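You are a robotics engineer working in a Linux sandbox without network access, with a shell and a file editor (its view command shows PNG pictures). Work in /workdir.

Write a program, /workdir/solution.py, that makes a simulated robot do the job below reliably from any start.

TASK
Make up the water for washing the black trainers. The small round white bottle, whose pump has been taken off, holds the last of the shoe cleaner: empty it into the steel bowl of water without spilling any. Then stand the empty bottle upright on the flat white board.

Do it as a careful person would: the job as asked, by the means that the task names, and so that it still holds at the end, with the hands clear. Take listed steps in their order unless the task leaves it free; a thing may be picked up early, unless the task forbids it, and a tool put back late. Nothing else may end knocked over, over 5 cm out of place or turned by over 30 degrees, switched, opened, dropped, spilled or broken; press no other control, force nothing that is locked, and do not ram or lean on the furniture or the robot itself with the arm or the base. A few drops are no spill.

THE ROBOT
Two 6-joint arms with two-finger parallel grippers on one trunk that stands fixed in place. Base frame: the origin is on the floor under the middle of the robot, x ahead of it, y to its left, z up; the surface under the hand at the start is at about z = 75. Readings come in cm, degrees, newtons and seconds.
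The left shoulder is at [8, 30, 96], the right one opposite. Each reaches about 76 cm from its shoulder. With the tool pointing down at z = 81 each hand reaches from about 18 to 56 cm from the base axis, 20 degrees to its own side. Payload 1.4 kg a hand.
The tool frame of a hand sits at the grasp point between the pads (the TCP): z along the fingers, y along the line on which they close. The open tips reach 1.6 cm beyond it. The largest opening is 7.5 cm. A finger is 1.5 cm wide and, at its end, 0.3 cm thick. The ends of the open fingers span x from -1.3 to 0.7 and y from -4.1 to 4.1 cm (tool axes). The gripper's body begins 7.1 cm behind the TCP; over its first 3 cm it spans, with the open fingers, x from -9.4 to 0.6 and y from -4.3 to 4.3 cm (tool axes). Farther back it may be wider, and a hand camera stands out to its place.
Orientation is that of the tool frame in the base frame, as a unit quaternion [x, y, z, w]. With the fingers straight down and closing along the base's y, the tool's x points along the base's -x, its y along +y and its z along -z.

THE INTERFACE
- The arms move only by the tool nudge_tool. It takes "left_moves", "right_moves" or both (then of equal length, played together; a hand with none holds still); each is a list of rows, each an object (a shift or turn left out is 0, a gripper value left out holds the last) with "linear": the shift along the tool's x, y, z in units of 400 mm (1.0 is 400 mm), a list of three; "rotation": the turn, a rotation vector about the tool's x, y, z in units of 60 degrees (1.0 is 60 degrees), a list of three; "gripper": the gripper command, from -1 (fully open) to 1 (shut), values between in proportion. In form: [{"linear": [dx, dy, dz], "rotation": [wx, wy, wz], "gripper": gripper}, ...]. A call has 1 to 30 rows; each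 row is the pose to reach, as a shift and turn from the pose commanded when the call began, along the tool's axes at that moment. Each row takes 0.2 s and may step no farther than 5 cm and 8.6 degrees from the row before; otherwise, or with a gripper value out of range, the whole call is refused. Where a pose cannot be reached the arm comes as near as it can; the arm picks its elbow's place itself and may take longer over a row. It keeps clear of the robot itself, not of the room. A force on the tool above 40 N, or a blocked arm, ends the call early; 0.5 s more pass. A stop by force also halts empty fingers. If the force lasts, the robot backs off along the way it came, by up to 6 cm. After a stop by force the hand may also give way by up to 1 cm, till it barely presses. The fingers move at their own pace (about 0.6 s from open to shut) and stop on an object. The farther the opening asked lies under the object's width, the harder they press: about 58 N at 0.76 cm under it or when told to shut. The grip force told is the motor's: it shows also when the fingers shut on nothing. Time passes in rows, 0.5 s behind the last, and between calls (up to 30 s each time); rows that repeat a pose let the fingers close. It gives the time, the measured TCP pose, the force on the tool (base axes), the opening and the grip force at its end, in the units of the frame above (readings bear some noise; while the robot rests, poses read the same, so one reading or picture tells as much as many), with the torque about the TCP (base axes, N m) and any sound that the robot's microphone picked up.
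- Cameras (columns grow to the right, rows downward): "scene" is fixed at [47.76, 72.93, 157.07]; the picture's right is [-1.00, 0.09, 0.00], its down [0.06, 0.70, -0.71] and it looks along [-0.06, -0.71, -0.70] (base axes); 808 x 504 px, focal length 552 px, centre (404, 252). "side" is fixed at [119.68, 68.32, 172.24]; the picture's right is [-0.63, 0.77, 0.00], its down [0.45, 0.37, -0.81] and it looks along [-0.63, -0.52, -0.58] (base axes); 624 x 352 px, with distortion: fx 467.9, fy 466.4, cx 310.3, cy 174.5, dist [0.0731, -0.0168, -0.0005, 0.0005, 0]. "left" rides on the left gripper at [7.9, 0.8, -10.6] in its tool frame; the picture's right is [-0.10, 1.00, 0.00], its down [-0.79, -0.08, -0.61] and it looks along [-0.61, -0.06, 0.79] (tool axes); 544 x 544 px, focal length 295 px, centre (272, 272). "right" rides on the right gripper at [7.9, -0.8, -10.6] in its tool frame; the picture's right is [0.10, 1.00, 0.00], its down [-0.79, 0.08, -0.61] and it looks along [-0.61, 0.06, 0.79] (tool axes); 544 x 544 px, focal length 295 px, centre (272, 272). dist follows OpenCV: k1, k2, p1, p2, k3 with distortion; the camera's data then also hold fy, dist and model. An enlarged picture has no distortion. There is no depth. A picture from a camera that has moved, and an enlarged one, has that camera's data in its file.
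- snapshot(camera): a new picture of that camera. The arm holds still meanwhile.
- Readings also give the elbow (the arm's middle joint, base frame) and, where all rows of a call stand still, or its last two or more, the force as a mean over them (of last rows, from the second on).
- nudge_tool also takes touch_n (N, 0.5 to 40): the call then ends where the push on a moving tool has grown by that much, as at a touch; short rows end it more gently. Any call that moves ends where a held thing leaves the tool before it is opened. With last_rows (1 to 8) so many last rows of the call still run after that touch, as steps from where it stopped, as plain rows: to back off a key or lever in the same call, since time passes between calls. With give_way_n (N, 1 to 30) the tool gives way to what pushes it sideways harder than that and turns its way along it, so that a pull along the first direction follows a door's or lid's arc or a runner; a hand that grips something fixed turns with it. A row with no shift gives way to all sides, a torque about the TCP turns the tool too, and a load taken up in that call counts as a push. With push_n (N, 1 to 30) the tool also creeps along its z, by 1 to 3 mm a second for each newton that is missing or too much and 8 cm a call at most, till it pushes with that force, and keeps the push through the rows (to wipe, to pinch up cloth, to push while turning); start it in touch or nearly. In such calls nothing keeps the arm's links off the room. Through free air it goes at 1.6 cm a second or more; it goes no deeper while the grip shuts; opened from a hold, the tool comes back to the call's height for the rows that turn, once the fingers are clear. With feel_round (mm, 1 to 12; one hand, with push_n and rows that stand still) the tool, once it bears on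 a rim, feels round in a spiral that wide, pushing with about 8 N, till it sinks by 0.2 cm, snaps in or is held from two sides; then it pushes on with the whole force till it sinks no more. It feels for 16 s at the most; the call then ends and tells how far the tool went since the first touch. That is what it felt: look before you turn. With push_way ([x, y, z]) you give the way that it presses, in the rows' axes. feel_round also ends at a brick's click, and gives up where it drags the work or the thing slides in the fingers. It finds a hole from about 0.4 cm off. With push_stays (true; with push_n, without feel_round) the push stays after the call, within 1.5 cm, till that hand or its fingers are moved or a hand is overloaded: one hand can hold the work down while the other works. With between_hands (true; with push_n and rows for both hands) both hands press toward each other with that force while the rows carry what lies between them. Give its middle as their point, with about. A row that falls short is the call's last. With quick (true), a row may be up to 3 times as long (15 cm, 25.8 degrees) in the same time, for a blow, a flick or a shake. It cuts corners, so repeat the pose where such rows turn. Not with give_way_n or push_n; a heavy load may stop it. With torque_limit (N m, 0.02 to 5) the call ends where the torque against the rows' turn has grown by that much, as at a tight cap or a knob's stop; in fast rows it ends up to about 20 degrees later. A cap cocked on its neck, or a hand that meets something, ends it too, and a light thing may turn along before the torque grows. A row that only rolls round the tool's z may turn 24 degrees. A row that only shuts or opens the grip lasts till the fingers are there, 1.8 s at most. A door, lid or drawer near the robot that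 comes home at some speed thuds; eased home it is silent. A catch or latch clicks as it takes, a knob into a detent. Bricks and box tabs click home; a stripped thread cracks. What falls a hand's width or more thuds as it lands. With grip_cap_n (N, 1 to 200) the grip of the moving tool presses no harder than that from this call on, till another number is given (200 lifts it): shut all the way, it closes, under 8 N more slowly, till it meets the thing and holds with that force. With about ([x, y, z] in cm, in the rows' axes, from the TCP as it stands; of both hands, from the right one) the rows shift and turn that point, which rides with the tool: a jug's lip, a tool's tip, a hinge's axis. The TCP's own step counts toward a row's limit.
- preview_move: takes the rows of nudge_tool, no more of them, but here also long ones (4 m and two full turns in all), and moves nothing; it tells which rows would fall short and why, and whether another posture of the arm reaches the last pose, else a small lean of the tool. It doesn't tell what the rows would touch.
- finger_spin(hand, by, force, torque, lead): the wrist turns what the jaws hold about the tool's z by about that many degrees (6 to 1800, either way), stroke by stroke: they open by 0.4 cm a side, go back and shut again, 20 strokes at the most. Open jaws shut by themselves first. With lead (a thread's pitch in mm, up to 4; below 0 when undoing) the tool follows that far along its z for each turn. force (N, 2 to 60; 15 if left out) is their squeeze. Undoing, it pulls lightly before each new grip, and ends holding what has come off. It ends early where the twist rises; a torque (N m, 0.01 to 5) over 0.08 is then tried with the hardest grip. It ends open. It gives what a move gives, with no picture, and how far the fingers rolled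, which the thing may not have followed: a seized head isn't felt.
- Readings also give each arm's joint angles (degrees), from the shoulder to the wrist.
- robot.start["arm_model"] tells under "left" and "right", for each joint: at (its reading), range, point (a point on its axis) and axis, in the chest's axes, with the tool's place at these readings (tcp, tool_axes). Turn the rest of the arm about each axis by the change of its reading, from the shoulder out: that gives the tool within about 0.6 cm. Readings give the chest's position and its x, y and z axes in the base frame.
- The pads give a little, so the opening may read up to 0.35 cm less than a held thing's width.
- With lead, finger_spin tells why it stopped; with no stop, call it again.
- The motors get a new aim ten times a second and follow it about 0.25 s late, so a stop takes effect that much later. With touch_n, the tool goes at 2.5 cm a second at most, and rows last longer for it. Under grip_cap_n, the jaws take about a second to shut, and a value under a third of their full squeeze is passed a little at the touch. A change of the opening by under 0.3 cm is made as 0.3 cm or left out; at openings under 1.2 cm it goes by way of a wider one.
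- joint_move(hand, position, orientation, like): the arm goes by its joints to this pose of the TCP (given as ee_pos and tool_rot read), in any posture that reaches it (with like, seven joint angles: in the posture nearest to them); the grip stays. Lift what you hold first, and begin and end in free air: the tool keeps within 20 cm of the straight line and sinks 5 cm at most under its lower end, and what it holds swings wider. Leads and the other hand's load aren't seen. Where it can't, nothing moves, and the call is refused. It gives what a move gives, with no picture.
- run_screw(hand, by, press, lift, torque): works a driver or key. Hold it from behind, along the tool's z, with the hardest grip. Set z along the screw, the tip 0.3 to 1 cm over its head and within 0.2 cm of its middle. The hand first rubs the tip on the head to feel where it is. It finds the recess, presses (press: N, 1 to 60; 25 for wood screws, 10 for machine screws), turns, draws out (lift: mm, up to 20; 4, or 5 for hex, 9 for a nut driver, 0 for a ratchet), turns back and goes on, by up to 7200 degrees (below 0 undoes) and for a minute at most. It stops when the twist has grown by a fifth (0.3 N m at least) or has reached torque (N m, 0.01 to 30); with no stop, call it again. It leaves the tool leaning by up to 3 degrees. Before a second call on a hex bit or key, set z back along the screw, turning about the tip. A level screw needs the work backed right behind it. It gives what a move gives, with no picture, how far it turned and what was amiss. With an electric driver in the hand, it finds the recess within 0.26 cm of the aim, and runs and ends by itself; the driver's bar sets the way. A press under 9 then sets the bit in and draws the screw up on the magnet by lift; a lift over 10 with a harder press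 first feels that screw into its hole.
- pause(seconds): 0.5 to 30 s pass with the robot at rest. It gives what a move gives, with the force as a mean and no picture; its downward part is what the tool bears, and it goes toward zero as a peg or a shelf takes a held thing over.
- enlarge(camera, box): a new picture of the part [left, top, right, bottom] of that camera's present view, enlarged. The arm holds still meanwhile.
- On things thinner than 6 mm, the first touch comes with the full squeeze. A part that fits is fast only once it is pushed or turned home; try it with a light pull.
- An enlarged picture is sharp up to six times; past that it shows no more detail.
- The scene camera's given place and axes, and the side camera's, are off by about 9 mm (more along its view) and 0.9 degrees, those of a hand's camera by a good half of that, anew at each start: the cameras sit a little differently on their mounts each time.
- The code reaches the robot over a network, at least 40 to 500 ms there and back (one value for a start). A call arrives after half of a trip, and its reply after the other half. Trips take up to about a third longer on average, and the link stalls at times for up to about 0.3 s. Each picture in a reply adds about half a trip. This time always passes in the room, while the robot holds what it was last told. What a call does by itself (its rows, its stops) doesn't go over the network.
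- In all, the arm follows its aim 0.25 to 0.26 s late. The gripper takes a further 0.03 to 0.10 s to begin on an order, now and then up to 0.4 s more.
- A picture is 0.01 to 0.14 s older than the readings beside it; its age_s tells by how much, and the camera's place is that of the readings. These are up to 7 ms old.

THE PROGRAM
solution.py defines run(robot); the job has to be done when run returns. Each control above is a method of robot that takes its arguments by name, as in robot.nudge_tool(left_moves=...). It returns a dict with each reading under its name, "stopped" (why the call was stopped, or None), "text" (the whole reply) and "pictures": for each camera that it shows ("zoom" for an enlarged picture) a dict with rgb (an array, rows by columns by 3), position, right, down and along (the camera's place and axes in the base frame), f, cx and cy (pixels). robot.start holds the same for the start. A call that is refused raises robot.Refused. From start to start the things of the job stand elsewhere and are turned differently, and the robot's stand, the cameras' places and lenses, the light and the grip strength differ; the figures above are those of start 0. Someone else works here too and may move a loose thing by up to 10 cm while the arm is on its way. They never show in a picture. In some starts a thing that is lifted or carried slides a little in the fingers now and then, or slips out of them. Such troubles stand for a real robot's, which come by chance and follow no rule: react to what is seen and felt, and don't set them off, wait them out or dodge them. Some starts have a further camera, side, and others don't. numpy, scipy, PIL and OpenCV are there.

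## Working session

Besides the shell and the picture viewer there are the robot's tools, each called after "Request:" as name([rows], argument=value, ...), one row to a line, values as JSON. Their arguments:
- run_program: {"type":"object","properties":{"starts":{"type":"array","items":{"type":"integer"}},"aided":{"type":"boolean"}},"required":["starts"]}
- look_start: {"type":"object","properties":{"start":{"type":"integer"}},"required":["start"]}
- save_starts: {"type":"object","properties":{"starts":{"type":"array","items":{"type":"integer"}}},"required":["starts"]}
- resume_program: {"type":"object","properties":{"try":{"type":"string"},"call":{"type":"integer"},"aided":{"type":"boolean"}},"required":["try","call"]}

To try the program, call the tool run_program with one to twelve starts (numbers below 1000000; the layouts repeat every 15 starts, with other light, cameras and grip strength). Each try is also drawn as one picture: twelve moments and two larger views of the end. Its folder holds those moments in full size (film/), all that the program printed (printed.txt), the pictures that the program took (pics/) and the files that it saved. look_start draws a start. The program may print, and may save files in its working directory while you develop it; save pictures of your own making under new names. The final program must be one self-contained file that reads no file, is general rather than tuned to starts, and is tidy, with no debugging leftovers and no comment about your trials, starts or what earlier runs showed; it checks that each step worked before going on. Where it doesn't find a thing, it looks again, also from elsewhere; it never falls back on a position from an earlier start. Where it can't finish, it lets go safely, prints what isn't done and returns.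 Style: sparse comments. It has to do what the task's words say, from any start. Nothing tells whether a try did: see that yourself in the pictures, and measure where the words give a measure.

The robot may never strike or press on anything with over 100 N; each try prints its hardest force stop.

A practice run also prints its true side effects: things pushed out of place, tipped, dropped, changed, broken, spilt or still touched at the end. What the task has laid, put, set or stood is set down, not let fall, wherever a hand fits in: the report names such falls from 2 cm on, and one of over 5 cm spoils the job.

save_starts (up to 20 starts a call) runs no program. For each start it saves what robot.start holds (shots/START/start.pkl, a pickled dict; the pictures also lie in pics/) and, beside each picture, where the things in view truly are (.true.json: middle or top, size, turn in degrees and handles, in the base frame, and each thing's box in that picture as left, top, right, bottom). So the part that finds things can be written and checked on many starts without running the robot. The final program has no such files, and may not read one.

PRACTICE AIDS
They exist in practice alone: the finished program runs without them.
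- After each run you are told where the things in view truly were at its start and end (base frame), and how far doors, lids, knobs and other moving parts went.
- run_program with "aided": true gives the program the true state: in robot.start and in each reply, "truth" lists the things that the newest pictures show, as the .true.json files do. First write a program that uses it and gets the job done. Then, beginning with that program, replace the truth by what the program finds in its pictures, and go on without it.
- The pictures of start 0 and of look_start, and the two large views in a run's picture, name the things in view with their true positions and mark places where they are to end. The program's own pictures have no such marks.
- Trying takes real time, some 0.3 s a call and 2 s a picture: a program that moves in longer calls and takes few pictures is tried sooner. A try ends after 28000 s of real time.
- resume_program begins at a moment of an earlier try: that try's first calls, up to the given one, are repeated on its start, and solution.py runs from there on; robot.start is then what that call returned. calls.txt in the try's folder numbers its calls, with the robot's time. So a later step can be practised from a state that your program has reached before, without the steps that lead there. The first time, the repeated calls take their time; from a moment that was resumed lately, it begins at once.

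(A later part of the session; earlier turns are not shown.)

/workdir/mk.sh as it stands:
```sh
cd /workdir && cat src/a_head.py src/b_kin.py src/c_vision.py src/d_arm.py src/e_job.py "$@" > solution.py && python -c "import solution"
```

```bash
cd /workdir; cat src/c_vision.py
```

```text
# ---------------------------------------------------------------- vision

class View:
    """A picture with its camera model. Balls (centres, radii) mark what hides the room."""

    def __init__(self, picture, balls=None):
        self.skew = 0.016
        self.eye = np.array(picture["position"], float)
        self.axes = np.array([picture[k] for k in ("right", "down", "along")], float)
        self.focal = np.array([picture["f"], picture.get("fy") or picture["f"]], float)
        self.centre = np.array([picture["cx"], picture["cy"]], float) - 0.5
        self.dist = picture.get("dist")
        self.rgb = cv2.GaussianBlur(np.asarray(picture["rgb"], np.float32), (0, 0), 0.6)
        self.size = np.array(self.rgb.shape[1::-1])
        self.free = np.ones(self.size[::-1] // 4, np.float32)
        if balls is not None:
            self.cover(*balls)

    def cover(self, centres, radii):
        v, u = np.indices(self.free.shape) * 4 + 1.5
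        self.free = self.free * ~self.hides(centres, radii, self.ray(np.stack([u, v], -1)))

    def hides(self, centres, radii, rays):
        offsets = centres - self.eye
        reach = (offsets ** 2).sum(1) - radii ** 2
        return (rays @ offsets[reach > 0].T > np.sqrt(reach[reach > 0])).any(-1)

    def project(self, points):
        p = (points - self.eye) @ self.axes.T
        xy = np.clip(p[..., :2] / np.maximum(p[..., 2:], 1e-3), -1.6, 1.6)
        if self.dist is not None:
            r2 = (xy ** 2).sum(-1, keepdims=True)
            xy = xy * (1 + r2 * (self.dist[0] + r2 * (self.dist[1] + r2 * self.dist[4])))
        return xy * self.focal + self.centre

    def ray(self, pixels):
        return unit(at_height((pixels - self.centre) / self.focal, 1.0) @ self.axes)

    def doubt(self, point):
        """How far off a place found in this view may be."""
        sight = point - self.eye
        return np.hypot(1.0, self.skew * (sight @ sight) / max(abs(sight[2]), 10))

    def sample(self, points):
        """Log colour at each point, and whether the point is in sight."""
        uv = self.project(points).astype(np.float32)
        flat = uv.reshape(-1, uv.shape[-2], 2)
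        colour = cv2.remap(self.rgb, flat, None, cv2.INTER_LINEAR, borderMode=cv2.BORDER_REPLICATE)
        seen = cv2.remap(self.free, (flat - 1.5) / 4, None, cv2.INTER_NEAREST)
        return np.log(colour + 12).reshape(uv.shape[:-1] + (3,)), seen.reshape(uv.shape[:-1])

    def plan(self, z, area, step, border):
        """The view redrawn from above for things at height z: points, log colour and what is in sight."""
        (x0, y0), (x1, y1) = np.subtract(area[0], border), np.add(area[1], border)
        points = at_height(np.stack(np.meshgrid(np.arange(x0, x1, step), np.arange(y0, y1, step)), -1), z)
        return (points,) + self.sample(points)


def around(point, reach):
    return point[:2] - reach, point[:2] + reach


def blur(image, sigma):
    return cv2.GaussianBlur(image, (0, 0), sigma)


def slopes(image, sigma):
    """The gradient, scaled so that a step of one gives about one."""
    smooth = blur(image, sigma)
    return [cv2.Sobel(smooth, cv2.CV_32F, *d, scale=sigma * 0.32) for d in ((1, 0), (0, 1))]


def mean_over(image, offsets):
    """For every pixel, the mean of the image at the given (x, y) offsets from it."""
    offsets = np.rint(offsets).astype(int)
    n = np.abs(offsets).max()
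    kernel = np.zeros((2 * n + 1, 2 * n + 1), np.float32)
    np.add.at(kernel, (offsets[:, 1] + n, offsets[:, 0] + n), 1 / len(offsets))
    return cv2.filter2D(image, -1, kernel, borderType=cv2.BORDER_CONSTANT)


def shifted(image, offset):
    move = np.array([[1, 0, -offset[0]], [0, 1, -offset[1]]], np.float32)
    return cv2.warpAffine(image, move, image.shape[::-1], borderMode=cv2.BORDER_REPLICATE)


def peaks(score, count, apart):
    tops = np.argwhere(score == cv2.dilate(score, np.ones((apart, apart), np.uint8)))
    return [tuple(t) for t in tops[np.argsort(-score[tuple(tops.T)])[:count]]]


def widen(edge):
    return blur(cv2.dilate(edge, cv2.getStructuringElement(cv2.MORPH_CROSS, (3, 3))), 1.0)


# Each finder gives its best matches in a view; a score above zero speaks for the match.
Match = namedtuple("Match", "score point yaw", defaults=[0.0])


def find_bowl(view, area):
    """The two circles of the rim."""
    step = 0.25
    points, colour, seen = view.plan(TABLE + BOWL_H, area, step, border=BOWL_R)
    gx, gy = slopes(colour.mean(-1), 1.0)
    size = np.hypot(gx, gy) + 1e-6
    score = 0
    for angle in np.arange(0, 180, 15.0):
        normal = heading(angle)
        edge = np.minimum(size / 0.1, 1) * ((gx * normal[0] + gy * normal[1]) / size) ** 8
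        arcs = heading(angle + np.add.outer([0, 180], np.arange(-7.0, 8))).reshape(-1, 3)[:, :2]
        score += mean_over((widen(edge) - 0.58) * seen, np.vstack([arcs * BOWL_R, arcs * BOWL_INNER_R]) / step) / 12
    return [Match(2.5 * score[k], points[k]) for k in peaks(score, 3, 41)]


def find_board(view, area):
    """A rectangle of the board's size, plain inside and brighter in blue than what lies round it."""
    step, yaws = 0.4, np.arange(0, 180, 3.0)
    points, colour, seen = view.plan(TABLE + BOARD_H, area, step, border=18)
    if not seen.any():
        return []
    blue = np.ascontiguousarray(colour[..., 2])
    gx, gy = slopes(blue, 0.8)
    dull = np.clip((min(np.percentile(blue[seen > 0], 70), 5.54) + 0.04 - blue) / 0.15, 0, 0.7)
    flaw = np.maximum(np.clip(np.hypot(gx, gy) / 0.05 - 0.5, 0, 1), dull) * seen
    inside = np.stack(np.meshgrid(*(np.arange(1.4 - h, h - 1.3, step) for h in BOARD_HALF)), -1).reshape(-1, 2)
    scores = []
    for yaw in yaws:
        score = -mean_over(flaw, inside @ heading(np.array([yaw, yaw + 90]))[:, :2] / step)
        for k in range(4):
            normal, along = heading(np.array([yaw + 90 * k, yaw + 90 * k + 90]))[:, :2]
            fall, stray = -(gx * normal[0] + gy * normal[1]), np.abs(gx * along[0] + gy * along[1])
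            edge = widen(np.clip((fall - 1.5 * stray) / 0.04, 0, 1))
            half = BOARD_HALF[1 - k % 2]
            line = BOARD_HALF[k % 2] * normal + np.outer(np.arange(0.6 - half, half - 0.5, step), along)
            score += mean_over((edge - 0.45) * seen, line / step) / 4
        scores.append(score)
    score, best = np.max(scores, 0), np.argmax(scores, 0)
    return [Match(2 * score[k] - 0.15, points[k], yaws[best[k]]) for k in peaks(score, 3, 41)]


def white_level(view):
    _, colour, seen = view.plan(TABLE, WORK_AREA, 1.0, border=0)
    return np.percentile(colour[..., 2][seen > 0], 70) if seen.any() else 5.3


def whiteness(colour, level):
    tint = np.abs(colour[..., 0] - colour[..., 2])
    return np.clip(1.8 - (level - colour[..., 2]) / 0.4, 0, 1) * np.clip(2.5 - tint / 0.1, 0, 1)


def body_likeness(view, mouths, axes):
    """For bottles in these poses: how clear the two flanks are, and how plain and white it is between them."""
    mouths, axes = (a[:, None] for a in np.broadcast_arrays(mouths, axes))
    across = unit(np.cross(axes, mouths - view.eye) + 1e-6)
    heights = np.r_[np.linspace(1, BODY_H - 0.5, 9), BOTTLE_H - 1.2, BOTTLE_H - 0.4][:, None]
    radii = np.where(heights < BODY_H, BODY_R, NECK_R)
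    spine = mouths + (heights - BOTTLE_H) * axes
    level, outline, plain = white_level(view), [], []
    for way in (across, -across):
        colour, seen = zip(*(view.sample(spine + (radii + r) * way) for r in (-1.9, -1.2, -0.5, 0.0, 0.5)))
        change = np.abs(np.diff(colour, axis=0)).max(-1)
        outline.append(np.clip((change[2:].max(0) - change[0]) / 0.05, 0, 1) * seen[3])
        inner = np.array(colour[:3])[:, :, :7]
        rough = np.abs(np.diff(inner, 2, axis=2)).max(-1)
        plain.append(whiteness(inner, level)[:, :, 1:-1] * np.clip(1.3 - rough / 0.1, 0, 1))
    return np.mean(outline, (0, 2)), np.mean(plain, (0, 1, 3))


def find_bottle(view, area, floor=TABLE):
    """A standing bottle: a round, dark mouth in a bright rim and, if seen from the side, the body under it."""
    step = 0.12
    points, colour, seen = view.plan(floor + BOTTLE_H, area, step, border=2)
    gx, gy = slopes(colour.mean(-1), 1.0)
    size = np.hypot(gx, gy) + 1e-6
    bright = cv2.dilate(colour[..., 2], np.ones((5, 5))) - white_level(view)
    strength = np.minimum(size / 0.06, 1) * np.clip(2.5 + bright / 0.4, 0, 1)
    score = 0
    for spoke in heading(np.arange(0, 360, 18.0))[:, :2]:
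        edge = strength * np.maximum((gx * spoke[0] + gy * spoke[1]) / size, 0) ** 12
        score += shifted(edge, spoke * (BORE_R - 0.1) / step) / 20
    score = blur(score, 0.8) * seen
    tops = tuple(np.transpose(peaks(score, 10, 21)))
    outline, plain = body_likeness(view, points[tops], UP)
    from_side = np.clip(angle_between(view.eye - points[tops], UP) / 20 - 1.3, 0, 1)
    return list(map(Match, 3 * (score[tops] - 0.6) + from_side * (outline + plain - 1.5), points[tops]))


def find_board_under_bottle(view, area):
    """The board, in a view where the bottle may stand on it or in front of it."""
    bottle = max(find_bottle(view, area, TABLE + BOARD_H), key=lambda m: m.score)
    if bottle.score > 0.3:
        view = copy.copy(view)
        view.cover(bottle.point - np.outer([1, 4, 7, 10, 12], UP), np.full(5, BODY_R + 1.2))
    return find_board(view, area)


def clutter_round(view, spots):
    """The share of the table round each spot that shows edges or is out of sight."""
    step = 0.5
    points, colour, seen = view.plan(TABLE, WORK_AREA, step, border=0)
    edges = np.clip(np.hypot(*slopes(colour.mean(-1), 1.5)) / 0.08 - 0.5, 0, 1)
    cells = ((spots - points[0, 0]) / step).astype(int)
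    return blur(np.maximum(edges, 1 - seen), 4 / step)[cells[:, 1], cells[:, 0]]


def agree(sightings):
    """The match that the views bear out best. Each view gives its matches and how far off it may be."""
    best = Match(0.0, None)
    for matches, doubt in sightings:
        for anchor in matches:
            group = []
            for others, other_doubt in sightings:
                gate = 2.5 * np.hypot(doubt, other_doubt)
                near = [m for m in others if m.score > 0 and np.linalg.norm(m.point - anchor.point) < gate]
                if near:
                    group.append((max(near, key=lambda m: m.score), other_doubt))
            total = sum(m.score for m, _ in group)
            if total > best.score:
                point = np.average([m.point for m, _ in group], 0, [m.score / d ** 2 for m, d in group])
                best = Match(total, point, max((m for m, _ in group), key=lambda m: m.score).yaw)
    return best


def search(score, start, span, counts, rounds=3):
    """The best point of a grid round the start, refined on ever finer grids."""
    best, span, counts = np.array(start, float), np.array(span, float), np.array(counts)
    for _ in range(rounds):
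        grid = best + span * np.stack(np.meshgrid(*(np.linspace(-1, 1, n) for n in counts)), -1).reshape(-1, len(best))
        values = np.concatenate([score(part) for part in np.array_split(grid, len(grid) // 4000 + 1)])
        best, span, counts = grid[values.argmax()], span * 2.4 / (counts - 1), np.full(len(best), 7)
    return best, values.max()


# Points on the outline of an open fingertip as its own camera sees it, each with the way out of the finger.
_TIP = np.array([[0.55, 4.2, 1.0, 0, 1, 0], [0.55, 4.34, 0.2, 0, 1, 0], [0.55, 4.49, -0.57, 0, 1, 0],
                 [0.55, 4.68, -1.35, 0, 1, 0], [0.4, 3.75, 1.3, 0, -1, 0], [-0.2, 3.75, 1.3, 0, -1, 0],
                 [-0.8, 3.75, 0.9, 0, -1, 0], [0.55, 3.97, 1.55, 0.8, 0, 0.6], [0.55, 3.97, 1.55, 1.2, 0, 0.9]])
TIPS = np.vstack([_TIP, _TIP * [1, -1, 1, 1, -1, 1]])


def camera_offset(view):
    """How far a hand camera sits from its given place, in tool axes, judged by the open fingertips."""
    def contrast(offsets):
        sides = (TIPS[:, :3] + r * TIPS[:, 3:] - offsets[:, None] for r in (0.08, -0.08))
        outside, inside = (view.sample(view.tcp + points @ view.tool.T)[0].mean(-1) for points in sides)
        return np.tanh((outside - inside) / 0.8).mean(-1) - 0.02 * (offsets ** 2).sum(-1)
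    return search(contrast, [0, 0, 0], [1.4, 1.2, 1.6], [19, 17, 17])


def ring(centres, axes, squash, radius):
    """Rings round the given axes in the tool frame, pressed oval between the fingers."""
    turn = np.radians(np.arange(0, 360, 10.0))[:, None]
    squash = np.asarray(squash)[..., None, None]
    along = unit(np.cross([0, 1, 0], axes))[..., None, :]
    across = np.cross(axes[..., None, :], along)
    return centres[..., None, :] + radius * (np.cos(turn) * along / squash ** 0.6 + np.sin(turn) * across * squash)


def look_into(view, held, width):
    """Fit the held bottle's rim and the throat under it. Gives the fit's quality, the pose and the shades inside."""
    eye = (view.eye - view.tcp) @ view.tool
    squash = min(width / (2 * BODY_R) + 0.1, 1)

    def grey(points):
        return view.sample(view.tcp + points @ view.tool.T)[0].mean(-1)

    def rim(mouths, axes):
        bright, dark = (np.exp(grey(ring(mouths, axes, squash, r))) for r in (1.55, 1.38))
        return np.tanh((bright - dark) / 100).mean(-1)

    def throat(mouth, axes):
        wall, depth = (ring(mouth - NECK_H * axes, axes, squash, r) for r in (1.55, 1.4))
        sight = wall - eye
        entry = eye + sight * (((mouth - eye) * axes).sum(-1)[:, None] / (sight * axes[:, None]).sum(-1))[..., None]
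        oval = (entry - mouth) * [squash ** 0.6, 1 / squash, squash ** 0.6]
        shown = np.clip((BORE_R - 0.05 - np.linalg.norm(oval, axis=-1)) / 0.1, 0, 1)
        return (np.clip((grey(wall) - grey(depth)) / 0.3, -0.3, 1) * shown).sum(-1) / (shown.sum(-1) + 6)

    def fit(pitch):
        axis = bottle_axis(pitch)
        frame = np.array([np.cross([0, 1, 0], axis), [0, 1, 0], axis])
        guess = max(held[0] @ held[1], 3) * axis
        p, round_rim = search(lambda p: rim(guess + p @ frame, axis), [0, 0, 0], [2, 0.4, 2.1], [41, 9, 15], rounds=4)
        mouth = guess + p @ frame
        (pitch,), deep_throat = search(lambda p: throat(mouth, bottle_axis(p[:, 0])), [pitch], [7], [15])
        return round_rim + deep_throat - ((pitch - before) / 120) ** 2, mouth, bottle_axis(pitch)

    before = np.degrees(np.arctan2(-held[1][2], held[1][0]))
    quality, mouth, axis = max(map(fit, np.arange(14.0, 105, 10)), key=lambda result: result[0])
    inside = np.exp([grey(ring(mouth[None], axis, squash, r)) for r in np.arange(0.1, 1.3, 0.1)]) - 12
    edge = np.exp(np.median(grey(ring(mouth[None], axis, squash, 1.55)))) - 12
    return quality / 2, (mouth, axis), np.percentile(inside, [5, 30]) / edge
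```

```bash
cd /workdir; cat src/d_arm.py src/dev_log.py
```

```text
# ---------------------------------------------------------------- motion

class Arm:
    """One arm with its camera. Every move is sent as steps from the measured pose."""

    def __init__(self, robot, side, readings):
        self.robot, self.side, self.readings = robot, side, readings
        self.held = self.other = None
        view = View(robot.start["pictures"][side])
        self.camera_place, self.camera_axes = (view.eye - self.tcp) @ self.axes, view.axes @ self.axes
        self.offset, self.offset_quality = np.zeros(3), 0.6
        self.mount(view)

    def read(self, name):
        return self.readings[f"{self.side}_{name}"]

    @property
    def tcp(self):
        return np.array(self.read("ee_pos"))

    @property
    def axes(self):
        return Rotation.from_quat(self.read("tool_rot")).as_matrix()

    @property
    def joints(self):
        return inverse(self.side, self.tcp, self.axes)

    def balls(self):
        centres, radii = forward(self.side, self.joints)[2], BALL_RADII + 0.5
        if self.held is None:
            return centres, radii
        return np.vstack([centres, bottle_balls(self.tcp, self.axes, self.held)]), np.r_[radii, [BODY_R] * 4]

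    def mount(self, view):
        """Give a view of this hand's camera the tool's pose, and the camera its true place on the hand."""
        view.tool = view.axes.T @ self.camera_axes
        view.tcp = view.eye - view.tool @ self.camera_place
        if self.read("width") > 7.3:
            offset, quality = camera_offset(view)
            if quality > self.offset_quality:
                self.offset, self.offset_quality = offset, quality
        view.eye, view.skew = view.eye + view.tool @ self.offset, 0.06
        return view

    def look(self, balls=None):
        return self.mount(View(self.robot.snapshot(camera=self.side)["pictures"][self.side], balls))

    def take_in(self, reply):
        self.readings.update(reply)
        if self.held is not None and (self.read("width") < 2 or "left the tool" in (reply["stopped"] or "")):
            self.held = None
            raise Setback("the bottle slipped out of the fingers")
        if reply["stopped"]:
            raise Setback(f"the {self.side} arm was stopped: {reply['stopped']}")

    def send(self, rows, **options):
        self.take_in(self.robot.nudge_tool(**{f"{self.side}_moves": rows}, **options))

    def wait(self, seconds):
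        self.take_in(self.robot.pause(seconds=seconds))

    def follow(self, points, axes, cm, degrees):
        """Ease along a finely sampled path at no more than cm and degrees per row."""
        turns = Rotation.from_matrix(axes)
        effort = np.maximum(np.linalg.norm(np.diff(points, axis=0), axis=1) / cm,
                            np.degrees((turns[:-1].inv() * turns[1:]).magnitude()) / degrees)
        clock = np.r_[0, np.cumsum(effort + 1e-6)]
        n = int(clock[-1] * 1.3) + 1
        lag = np.zeros(3)
        for part in np.array_split(np.arange(n), -(-n // 30)):
            rows = np.arange(1, len(part) + 1)
            t = (part[0] + rows - 0.3 * len(part) * np.sin(2 * np.pi * rows / len(part)) / (2 * np.pi)) / n
            t = np.clip(t, 0, 1) * clock[-1]
            aims = np.stack([np.interp(t, clock, p) for p in points.T], 1)
            shifts = (aims + np.outer(np.maximum(1 - rows / 5, 0), lag) - self.tcp) @ self.axes
            spins = (Rotation.from_matrix(self.axes).inv() * Slerp(clock, turns)(t)).as_rotvec(degrees=True)
            self.send([{"linear": (shift / 40).tolist(), "rotation": (spin / 60).tolist()}
                       for shift, spin in zip(shifts, spins)])
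            lag = self.tcp - aims[-1]
            print('   err', lag)
            if np.linalg.norm(lag) > 5:
                raise Setback(f"the {self.side} arm fell short of its aim")

    def line(self, tcp, axes=None, cm=2.0, degrees=4.0):
        axes = self.axes if axes is None else axes
        self.follow(np.array([self.tcp, tcp]), np.array([self.axes, axes]), cm, degrees)

    def settle(self, tcp, axes, cm=1.2):
        """Go straight to a pose and take up the sag of the soft joints."""
        for _ in range(3):
            self.line(tcp, axes, cm)
            if np.linalg.norm(self.tcp - tcp) < 0.3:
                break

    def through(self, postures, cm=3.0, degrees=6.0):
        q = np.vstack([self.joints, postures])
        t = np.linspace(0, len(q) - 1, 20 * len(q))
        points, axes, _ = forward(self.side, np.stack([np.interp(t, np.arange(len(q)), j) for j in q.T], 1))
        self.follow(points, axes, cm, degrees)

    def rise(self, height):
        """Straight up to a height, or as near to it as the joints allow."""
        aims = self.tcp + np.outer(np.arange(0, height - self.tcp[2], 0.5), UP)
        if len(aims) > 2:
            self.through(nearest(self.side, aims[1:], self.axes), cm=1.6)

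    def withdraw(self):
        """Draw the open fingers up and back, off what stands between them."""
        ends = self.tcp + 11 * UP - np.outer([3, 0, 6, 9], unit(at_height(self.axes[:, 2], 0)))
        room = joint_room(inverse(self.side, ends, np.broadcast_to(self.axes, (len(ends), 3, 3)))).min(-1)
        self.line(ends[np.argmax(np.minimum(room, 8))], cm=1.2)

    def route(self, goal):
        """Postures that lead to the goal, arching over the things on the table; None if the other arm is in the way."""
        t = np.linspace(0, 1, 21)[:, None]
        for arch in range(0, 40, 2):
            path = self.joints + t * (goal - self.joints) - 4 * t * (1 - t) * arch * np.array([0, 1, 0, 0, 0, 0])
            tcp, axes, balls = forward(self.side, path)
            low = (balls[..., 2] - BALL_RADII)[:, :-3].min(1)
            if self.held is not None:
                low = np.minimum(low, bottle_balls(tcp, axes, self.held)[..., 2].min(1) - BODY_R)
            ramps = np.minimum(*(low[end] + 0.4 * apart(tcp, tcp[end]) for end in (0, -1)))
            if (low > np.minimum(ramps, TABLE + 17) - 0.5).all():
                break
        centres, radii = self.other.balls()
        gap = (np.linalg.norm(balls[:, :, None] - centres, axis=-1) - BALL_RADII[:, None] - radii).min((1, 2))
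        return path[1:] if gap.min() > min(4, gap[0] - 0.5) else None

    def travel(self, goal, cm=3.0):
        if np.abs(goal - self.joints).max() > 2:
            path = self.route(goal)
            if path is None:
                raise Setback("the arms are in each other's way")
            self.through(path, cm)

    def touch_down(self, lowest):
        """Lower the tool in small steps till it no longer follows them; False if nothing bears it."""
        trail = [self.tcp[2]]
        while trail[-1] > lowest and len(trail) < 20:
            self.send([{"linear": (-0.5 * self.axes[2] / 40 * k).tolist()} for k in (0.5, 1)])
            trail.append(self.tcp[2])
            if len(trail) > 3 and trail[-4] - trail[-1] < 0.45:
                return True
        return False

    def grip(self, held):
        self.send([{"gripper": 1.0}], grip_cap_n=GRIP_N)
        for _ in range(6):
            before = self.read("width")
            self.send([{"gripper": 1.0}] * 3)
            if abs(self.read("width") - before) < 0.05:
                break
        if not 2.6 < self.read("width") < 5.2:
            raise Setback("the fingers missed the bottle")
        self.held = held

    def release(self):
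        self.held = None
        for _ in range(4):
            if self.read("width") < 7.3:
                self.send([{"gripper": -1.0}] * 2)


import pickle as _pk, builtins as _bi
_f=[]
def print(*a,**k):
    _f.append(' '.join(str(x) for x in a))
    if not _f[-1].startswith((' ','grasp','place ')): _bi.print(*a,**k)
class _Log:
    def __init__(s,r):
        s._r=r; s.start=r.start; s.Refused=r.Refused; s.rd={k:v for k,v in r.start.items() if k not in('pictures','text','arm_model')}; s.log=[]; s.tag='start'; s.n=0
        for c,p in r.start['pictures'].items(): s.log.append(dict(tag='start',cam=c,n=0,file=f'000_{c}.png',rd=dict(s.rd)))
    def __getattr__(s,name):
        def f(**kw):
            import sys
            r=getattr(s._r,name)(**kw); s.n+=1
            s.rd.update({k:v for k,v in r.items() if k not in('pictures','text')})
            fr=sys._getframe(1); st=[]
            while fr and fr.f_code.co_name not in('run','_run'): st+=[fr.f_code.co_name]*(fr.f_code.co_name not in('step','follow','send','through','attempt','look')); fr=fr.f_back
            where='>'.join(st[::-1])
            b=[t for t in r.get('truth',[]) if 'bottle' in t['name']]
            bt=f" B={b[0]['centre']} tilt {b[0]['tilt']}" if b else ''
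            if r.get('pictures'):
                for c,p in r['pictures'].items(): s.log.append(dict(tag=st[-1] if st else s.tag,where=where,cam=kw['camera'],zoom=c=='zoom',n=s.n,pic={k:v for k,v in p.items() if k!='rgb'},rd=dict(s.rd)))
                print(f'  #{s.n} pic {kw} {s.tag} {where}{bt}')
            elif 't' in r:
                h='left' if 'left_moves' in kw else 'right'
                ex=[l for l in r['text'].split('\n') if not l.startswith(('left','right','chest','t:'))]
                print(f"  #{s.n} t={r['t']} {h[0]} {where} n={len(kw.get(h+'_moves',[]))} p={r[h+'_ee_pos']} F={r[h+'_wrist_force']} w={r[h+'_width']} g={r[h+'_grip_force']}{bt}",ex if ex else '')
            return r
        return f
_run=run
def run(robot):
    np.set_printoptions(suppress=True,precision=2,linewidth=200)
    r=_Log(robot)
    try: _run(r)
    finally: _pk.dump(r.log,open('log.pkl','wb')); open('trace.txt','w').write('\n'.join(_f)+'\n')
```

```bash
cd /workdir; cat src/e_job.py
```

```text
# ---------------------------------------------------------------- the job

def board_margin(board, points):
    """How far inside the board's edges the points lie."""
    local = (points - board.point) @ heading(np.array([board.yaw, board.yaw + 90])).T
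    return (BOARD_HALF - np.abs(local)).min(-1)


class Job:
    def __init__(self, robot):
        self.robot, readings = robot, dict(robot.start)
        self.arms = [Arm(robot, side, readings) for side in ("right", "left")]
        self.arms[0].other, self.arms[1].other = self.arms[::-1]
        self.cameras = {name: View(p) for name, p in robot.start["pictures"].items() if name in ("scene", "side")}
        self.views = self.bowl = self.board = self.picked_at = self.full_shade = self.next_arm = None
        self.emptied, self.pours, self.mistaken = False, 0, []

    # Looking

    def balls(self):
        return [np.concatenate(part) for part in zip(*(arm.balls() for arm in self.arms))]

    def fixed_views(self, area=WORK_AREA):
        corners = np.array(list(itertools.product(*np.transpose(area), (TABLE, TABLE + 15))))
        views = []
        for name, whole in self.cameras.items():
            pixels = whole.project(corners)
            low, high = np.maximum(pixels.min(0), 0), np.minimum(pixels.max(0), whole.size)
            if (high - low).min() > 20:
                reply = self.robot.enlarge(camera=name, box=np.r_[low, high].astype(int).tolist())
                views.append(View(reply["pictures"]["zoom"], self.balls()))
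        return views

    def park(self, arm):
        """Fold the arm away where it hides least of the table from the fixed cameras."""
        outward = np.sign(ARM_BASE[arm.side][1])
        postures = np.array([[outward * swing, -25, 95, 85, 0, 0] for swing in (55.0, 35, 75, 90)])
        spots = at_height(np.mgrid[25:76:5, -40:41:5].reshape(2, -1).T, TABLE + 6)
        hidden = [sum(view.hides(forward(arm.side, q)[2], BALL_RADII, unit(spots - view.eye)).sum()
                      for view in self.cameras.values()) for q in postures]
        arm.rise(TABLE + 22)
        arm.travel(postures[np.argmin(hidden)])

    def locate(self, finder, views, area=WORK_AREA, known=None):
        """Where the views agree that a thing is, or None. Less is asked of them where it was last seen."""
        sightings = [] if known is None else [([known._replace(score=0.2)], 3.0)]
        favourites = []
        for view in views:
            matches = finder(view, area)
            if matches:
                favourites.append((view, max(matches, key=lambda m: m.score)))
                sightings.append((matches, view.doubt(favourites[-1][1].point)))
        best = agree(sightings)
        print(' locate', getattr(finder, '__name__', ''), best, [(round(float(max(m.score for m in ms)), 2), round(float(d), 1)) for ms, d in sightings])
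        if best.score < 0.27:
            return None
        # Bring the views into line, so that the next thing is found in its true place beside this one.
        for view, match in favourites:
            if match.score > 0.15 and apart(match.point, best.point) < 2.5 * view.doubt(best.point):
                view.eye = view.eye + at_height(best.point - match.point, 0)
        return best

    def seek(self, finder, name, views, known=None):
        """Find a thing in the views; where they leave doubt, look down with the free hands' cameras as well."""
        found = self.locate(finder, views, known=known)
        for arm in self.arms:
            if arm.held is None and (found is None or found.score < 0.45):
                inward = -np.sign(ARM_BASE[arm.side][1])
                for swing, shoulder in ((45, 30), (15, 30), (-10, 0), (45, 0)):
                    posture = np.array([inward * swing, shoulder, 78 - shoulder, 90, 0, 0])
                    if arm.route(posture) is None:
                        continue
                    arm.travel(posture)
                    views = views + [arm.look(self.balls())]
                    found = self.locate(finder, views, known=known)
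                    if found is not None and found.score >= 0.45:
                        break
                self.park(arm)
        if found is None:
            self.mistaken = []
            raise Setback(f"{name} was not found")
        return found

    def standing_bottles(self, view, area):
        """Matches given by the bottle's foot, on the table or on the board."""
        found = []
        for floor in (TABLE, TABLE + BOARD_H):
            for match in find_bottle(view, area, floor):
                foot = at_height(match.point, floor)
                margin = board_margin(self.board, foot)
                borne = margin > 0 if floor > TABLE else margin < 0
                if borne and all(apart(foot, spot) > 4 for spot in self.mistaken):
                    found.append(Match(match.score, foot))
        return found

    def survey(self):
        for arm in self.arms:
            arm.release()
            self.park(arm)
        self.views = self.fixed_views()
        self.bowl = self.seek(find_bowl, "the bowl", self.views)
        self.board = self.seek(find_board_under_bottle, "the board", self.views, known=self.board)
        return self.seek(self.standing_bottles, "the bottle", self.views)

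    def sight_bottle(self, arm, foot):
        match = max(find_bottle(arm.look(), around(foot, 16), foot[2]), key=lambda m: m.score)
        print(' sight', match)
        return at_height(match.point, foot[2]) if match.score > 0.2 else None

    def inspect(self, arm, view):
        """Measure how the bottle sits in the fingers now. Gives the shades of its bottom, if that is in sight."""
        quality, (mouth, axis), shades = look_into(view, arm.held, arm.read("width"))
        print(' inspect', round(float(quality), 2), mouth, axis, shades)
        if quality < 0.47:
            return None
        arm.held = mouth, axis
        return shades if angle_between(arm.camera_place + arm.offset - mouth, axis) < 12 else None

    # Choosing

    def choose_grasp(self, arms, foot):
        options = []
        for arm in arms:
            tcp, axes, q, room = (a[0] for a in upright_poses(arm.side, PLAIN_HOLD, foot[None], 10, self.bowl.point))
            inner_side = q[:, 5] * ARM_BASE[arm.side][1] > 0
            merit = np.minimum(room, 3) + 0.1 * room + inner_side * (room > 1.8)
            k = np.argmax(np.where(room > 0.3, merit, room - 10))
            if room[k] > -1.5:
                serves = self.choose_place(arm, PLAIN_HOLD, self.board_spots()) is not None
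                rank = room[k] > 0.3, arm is self.next_arm, serves, merit[k] - 0.03 * apart(foot, ARM_BASE[arm.side])
                options.append((rank, arm, tcp[k], axes[k]))
        if not options:
            raise Setback("the bottle is out of reach")
        return max(options, key=lambda option: option[0])[1:]

    def board_spots(self):
        """Spots on the board for the bottle's foot, and how good they are."""
        local = np.mgrid[-11:11.1:1.375, -5.5:5.6:1.1].reshape(2, -1).T
        feet = self.board.point + local @ heading(np.array([self.board.yaw, self.board.yaw + 90]))
        return feet, 2 * np.minimum(board_margin(self.board, feet), 8) - 0.3 * apart(feet, self.board.point)

    def table_spots(self, arm):
        """Bare spots on the table from which this arm can pick the bottle up, and how good they are."""
        nearest = max(min(self.picked_at[0], self.board.point[0]) - 2, WORK_AREA[0][0])
        feet = at_height(np.mgrid[nearest:64:2, -30:31:2].reshape(2, -1).T, TABLE)
        clutter = np.mean([clutter_round(view, feet) for view in self.views], 0)
        reach = upright_poses(arm.side, PLAIN_HOLD, feet, 10, self.bowl.point)[3].max(1)
        good = (reach > 1.8) & (board_margin(self.board, feet) < -6) & (apart(feet, self.bowl.point) > BOWL_R + 9)
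        good &= (clutter < 0.2) | (apart(feet, self.picked_at) < 2)
        return feet[good], -40 * clutter[good]

    def choose_place(self, arm, held, spots):
        feet, worth = spots
        if not len(feet):
            return None
        _, _, q, room = upright_poses(arm.side, held, feet, 8, self.bowl.point)
        merit = 3 * np.minimum(room, 2.5) + worth[:, None] + 3 * (q[..., 5] * arm.joints[5] > 0)
        k = np.unravel_index(np.argmax(np.where(room > 1, merit, -99)), room.shape)
        return (feet[k[0]], q[k]) if room[k] > 1 else None

    # Handling

    def pick_up(self, foot):
        arm, tcp, axes = self.choose_grasp(self.arms, foot)
        for back in (3, 11):
            arm.travel(nearest(arm.side, tcp + 15 * UP - back * unit(at_height(axes[:, 2], 0)), axes))
            seen = self.sight_bottle(arm, foot)
            if seen is not None:
                break
        else:
            self.mistaken.append(foot)
            raise Setback("the bottle is not where it seemed to be")

        _, tcp, axes = self.choose_grasp([arm], seen)
        arm.travel(nearest(arm.side, tcp + 10 * UP, axes))
        for height in (6.5, 6.5, 6.5, 6.5, 0):
            if height and apart(arm.tcp, seen) < 0.25 and arm.tcp[2] < tcp[2] + height + 0.5:
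                continue
            arm.settle(at_height(seen, tcp[2] + height), axes)
            seen = self.sight_bottle(arm, seen)
            if seen is None or apart(seen, arm.tcp) > (4 if height else 1.1):
                raise Setback("the bottle is no longer under the hand")
        arm.grip(PLAIN_HOLD)
        self.picked_at, self.mistaken = seen, []
        arm.rise(tcp[2] + 13)
        shades = self.inspect(arm, arm.look())
        if shades is not None and not self.pours:
            self.full_shade = shades[1]

    def pour(self, arm):
        roll = np.sign(arm.joints[5])
        for _ in range(4):
            aim = self.bowl
            path, good = plan_pour(arm.side, roll, arm.held, aim.point)
            if not good:
                return self.pass_on(arm)
            arm.travel(path[0], cm=2)
            views = self.fixed_views(around(aim.point, 25)) + [arm.look(self.balls())]
            self.inspect(arm, views[-1])
            seen = self.locate(find_bowl, views, around(aim.point, 14), known=aim)
            if seen is None:
                self.retire(arm)
                self.bowl = self.seek(find_bowl, "the bowl", self.fixed_views())
                continue
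            self.bowl = seen
            path, good = plan_pour(arm.side, roll, arm.held, seen.point)
            if good and apart(seen.point, aim.point) < 2.5:
                return self.tip(arm, path)
        raise Setback("the bowl would not stay in place")

    def tip(self, arm, path):
        try:
            arm.through(path[1:], cm=1, degrees=3)
            arm.wait(4)
            self.emptied, self.pours = True, self.pours + 1
        finally:
            if arm.held is not None:
                back = path[np.abs(path - arm.joints).sum(1).argmin()::-1]
                arm.through(back - np.outer(np.minimum(np.arange(len(back)), 4), [0, 1, 0, 0, 0, 0]))

    def retire(self, arm):
        """Hold the bottle upright over the spot that it came from."""
        _, _, q, room = upright_poses(arm.side, arm.held, self.picked_at[None], 10, self.bowl.point)
        best = np.argmax(room[0] + 3 * (q[0, :, 5] * arm.joints[5] > 0) * (room[0] > 0.5))
        arm.travel(np.clip(q[0, best], Q_MIN + 2, Q_MAX - 2), cm=2)

    def stand_on_board(self, arm):
        for _ in range(4):
            place = self.choose_place(arm, arm.held, self.board_spots())
            if place is None:
                return self.pass_on(arm)
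            foot, posture = place
            arm.travel(posture)
            view, planned_axis = arm.look(self.balls()), arm.held[1]
            shades = self.inspect(arm, view)
            if shades is not None and self.full_shade and self.pours < 2 and shades[0] > 0.62 * self.full_shade:
                self.emptied = False
                raise Setback("there is still cleaner in the bottle")
            seen = self.locate(find_board, self.fixed_views() + [view], known=self.board)
            if seen is None:
                self.retire(arm)
                self.board = self.seek(find_board, "the board", self.fixed_views())
                continue
            planned, self.board = board_margin(self.board, foot), seen
            if board_margin(seen, foot) > min(planned - 0.7, 6) and angle_between(arm.held[1], planned_axis) < 6:
                return self.set_down(arm, foot)
        raise Setback("the board would not stay in place")

    def pass_on(self, arm):
        """Stand the bottle on the table for the other arm to take."""
        self.next_arm = arm.other
        self.retire(arm)
        self.stand_on_table(arm, arm.other)

    def stand_on_table(self, arm, taker):
        place = self.choose_place(arm, arm.held, self.table_spots(taker))
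        if place is None:
            raise Setback("there is no bare spot for the bottle in reach")
        arm.travel(place[1], cm=2)
        self.inspect(arm, arm.look())
        self.set_down(arm, place[0])

    def set_down(self, arm, foot):
        """From upright above a spot: lower the bottle till it is borne, let go and draw back."""
        mouth, axis = arm.held
        axes = turn_between(arm.axes @ axis, UP) @ arm.axes
        tcp = foot - axes @ (mouth - BOTTLE_H * axis)
        arm.line(tcp + 1.8 * UP, axes, cm=1)
        if not arm.touch_down(tcp[2] - 3):
            raise Setback("nothing bore the bottle")
        arm.release()
        arm.withdraw()

    # The whole

    def holder(self):
        return next((arm for arm in self.arms if arm.held is not None), None)

    def step(self):
        """Do what is due next; True once all is done."""
        arm = self.holder()
        if arm is None:
            foot = self.survey().point
            if self.emptied and foot[2] > TABLE + 1 and board_margin(self.board, foot) > 1.5:
                return True
            self.pick_up(foot)
        elif self.emptied:
            self.stand_on_board(arm)
        else:
            self.pour(arm)
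        return False

    def get_clear(self):
        for arm in self.arms:
            if arm.held is None:
                arm.release()
            arm.rise(TABLE + 22)

    def put_back(self):
        arm = self.holder()
        if arm is not None:
            self.retire(arm)
            self.set_down(arm, self.picked_at)

    def attempt(self, action):
        try:
            return action()
        except (Setback, self.robot.Refused) as trouble:
            print(f"Setback: {trouble}")
            return None


def run(robot):
    job = Job(robot)
    outcome = None
    for _ in range(16):
        if outcome is None:
            job.attempt(job.get_clear)
        outcome = job.attempt(job.step)
        if outcome:
            print("Done: the cleaner is in the bowl and the bottle stands on the board.")
            return
    for action in (job.put_back, job.put_back, job.get_clear):
        job.attempt(action)
    print("Not done: " + ("" if job.emptied else "emptying the bottle into the bowl; ") + "standing the bottle on the board.")
```

```bash
cd /workdir; sh mk.sh src/dev_log.py; cat sm.sh tr.sh; ls runs | tail -5
```

```text
for d in $(ls -d runs/$1_* | sort -t t -k3 -n); do echo "$(basename $d): $(grep -c '^  #' $d/trace.txt) calls; $(grep -E '^(Setback|Done|Not)' $d/trace.txt | cut -c1-70 | uniq -c | tr -s ' ' | tr '\n' ';')"; done
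sed -E "s/ F=\[[^]]*\]//; s/\{'camera': //; s/, 'box'[^}]*\}//; s/np.float(32|64)//g; s/array//g; s/Match//; s/score=//; s/point=//; s/ +/ /g" "$1/trace.txt" | cut -c1-${2:-150}
010_start54
010_start57
010_start59
010_start60
010_start69
```

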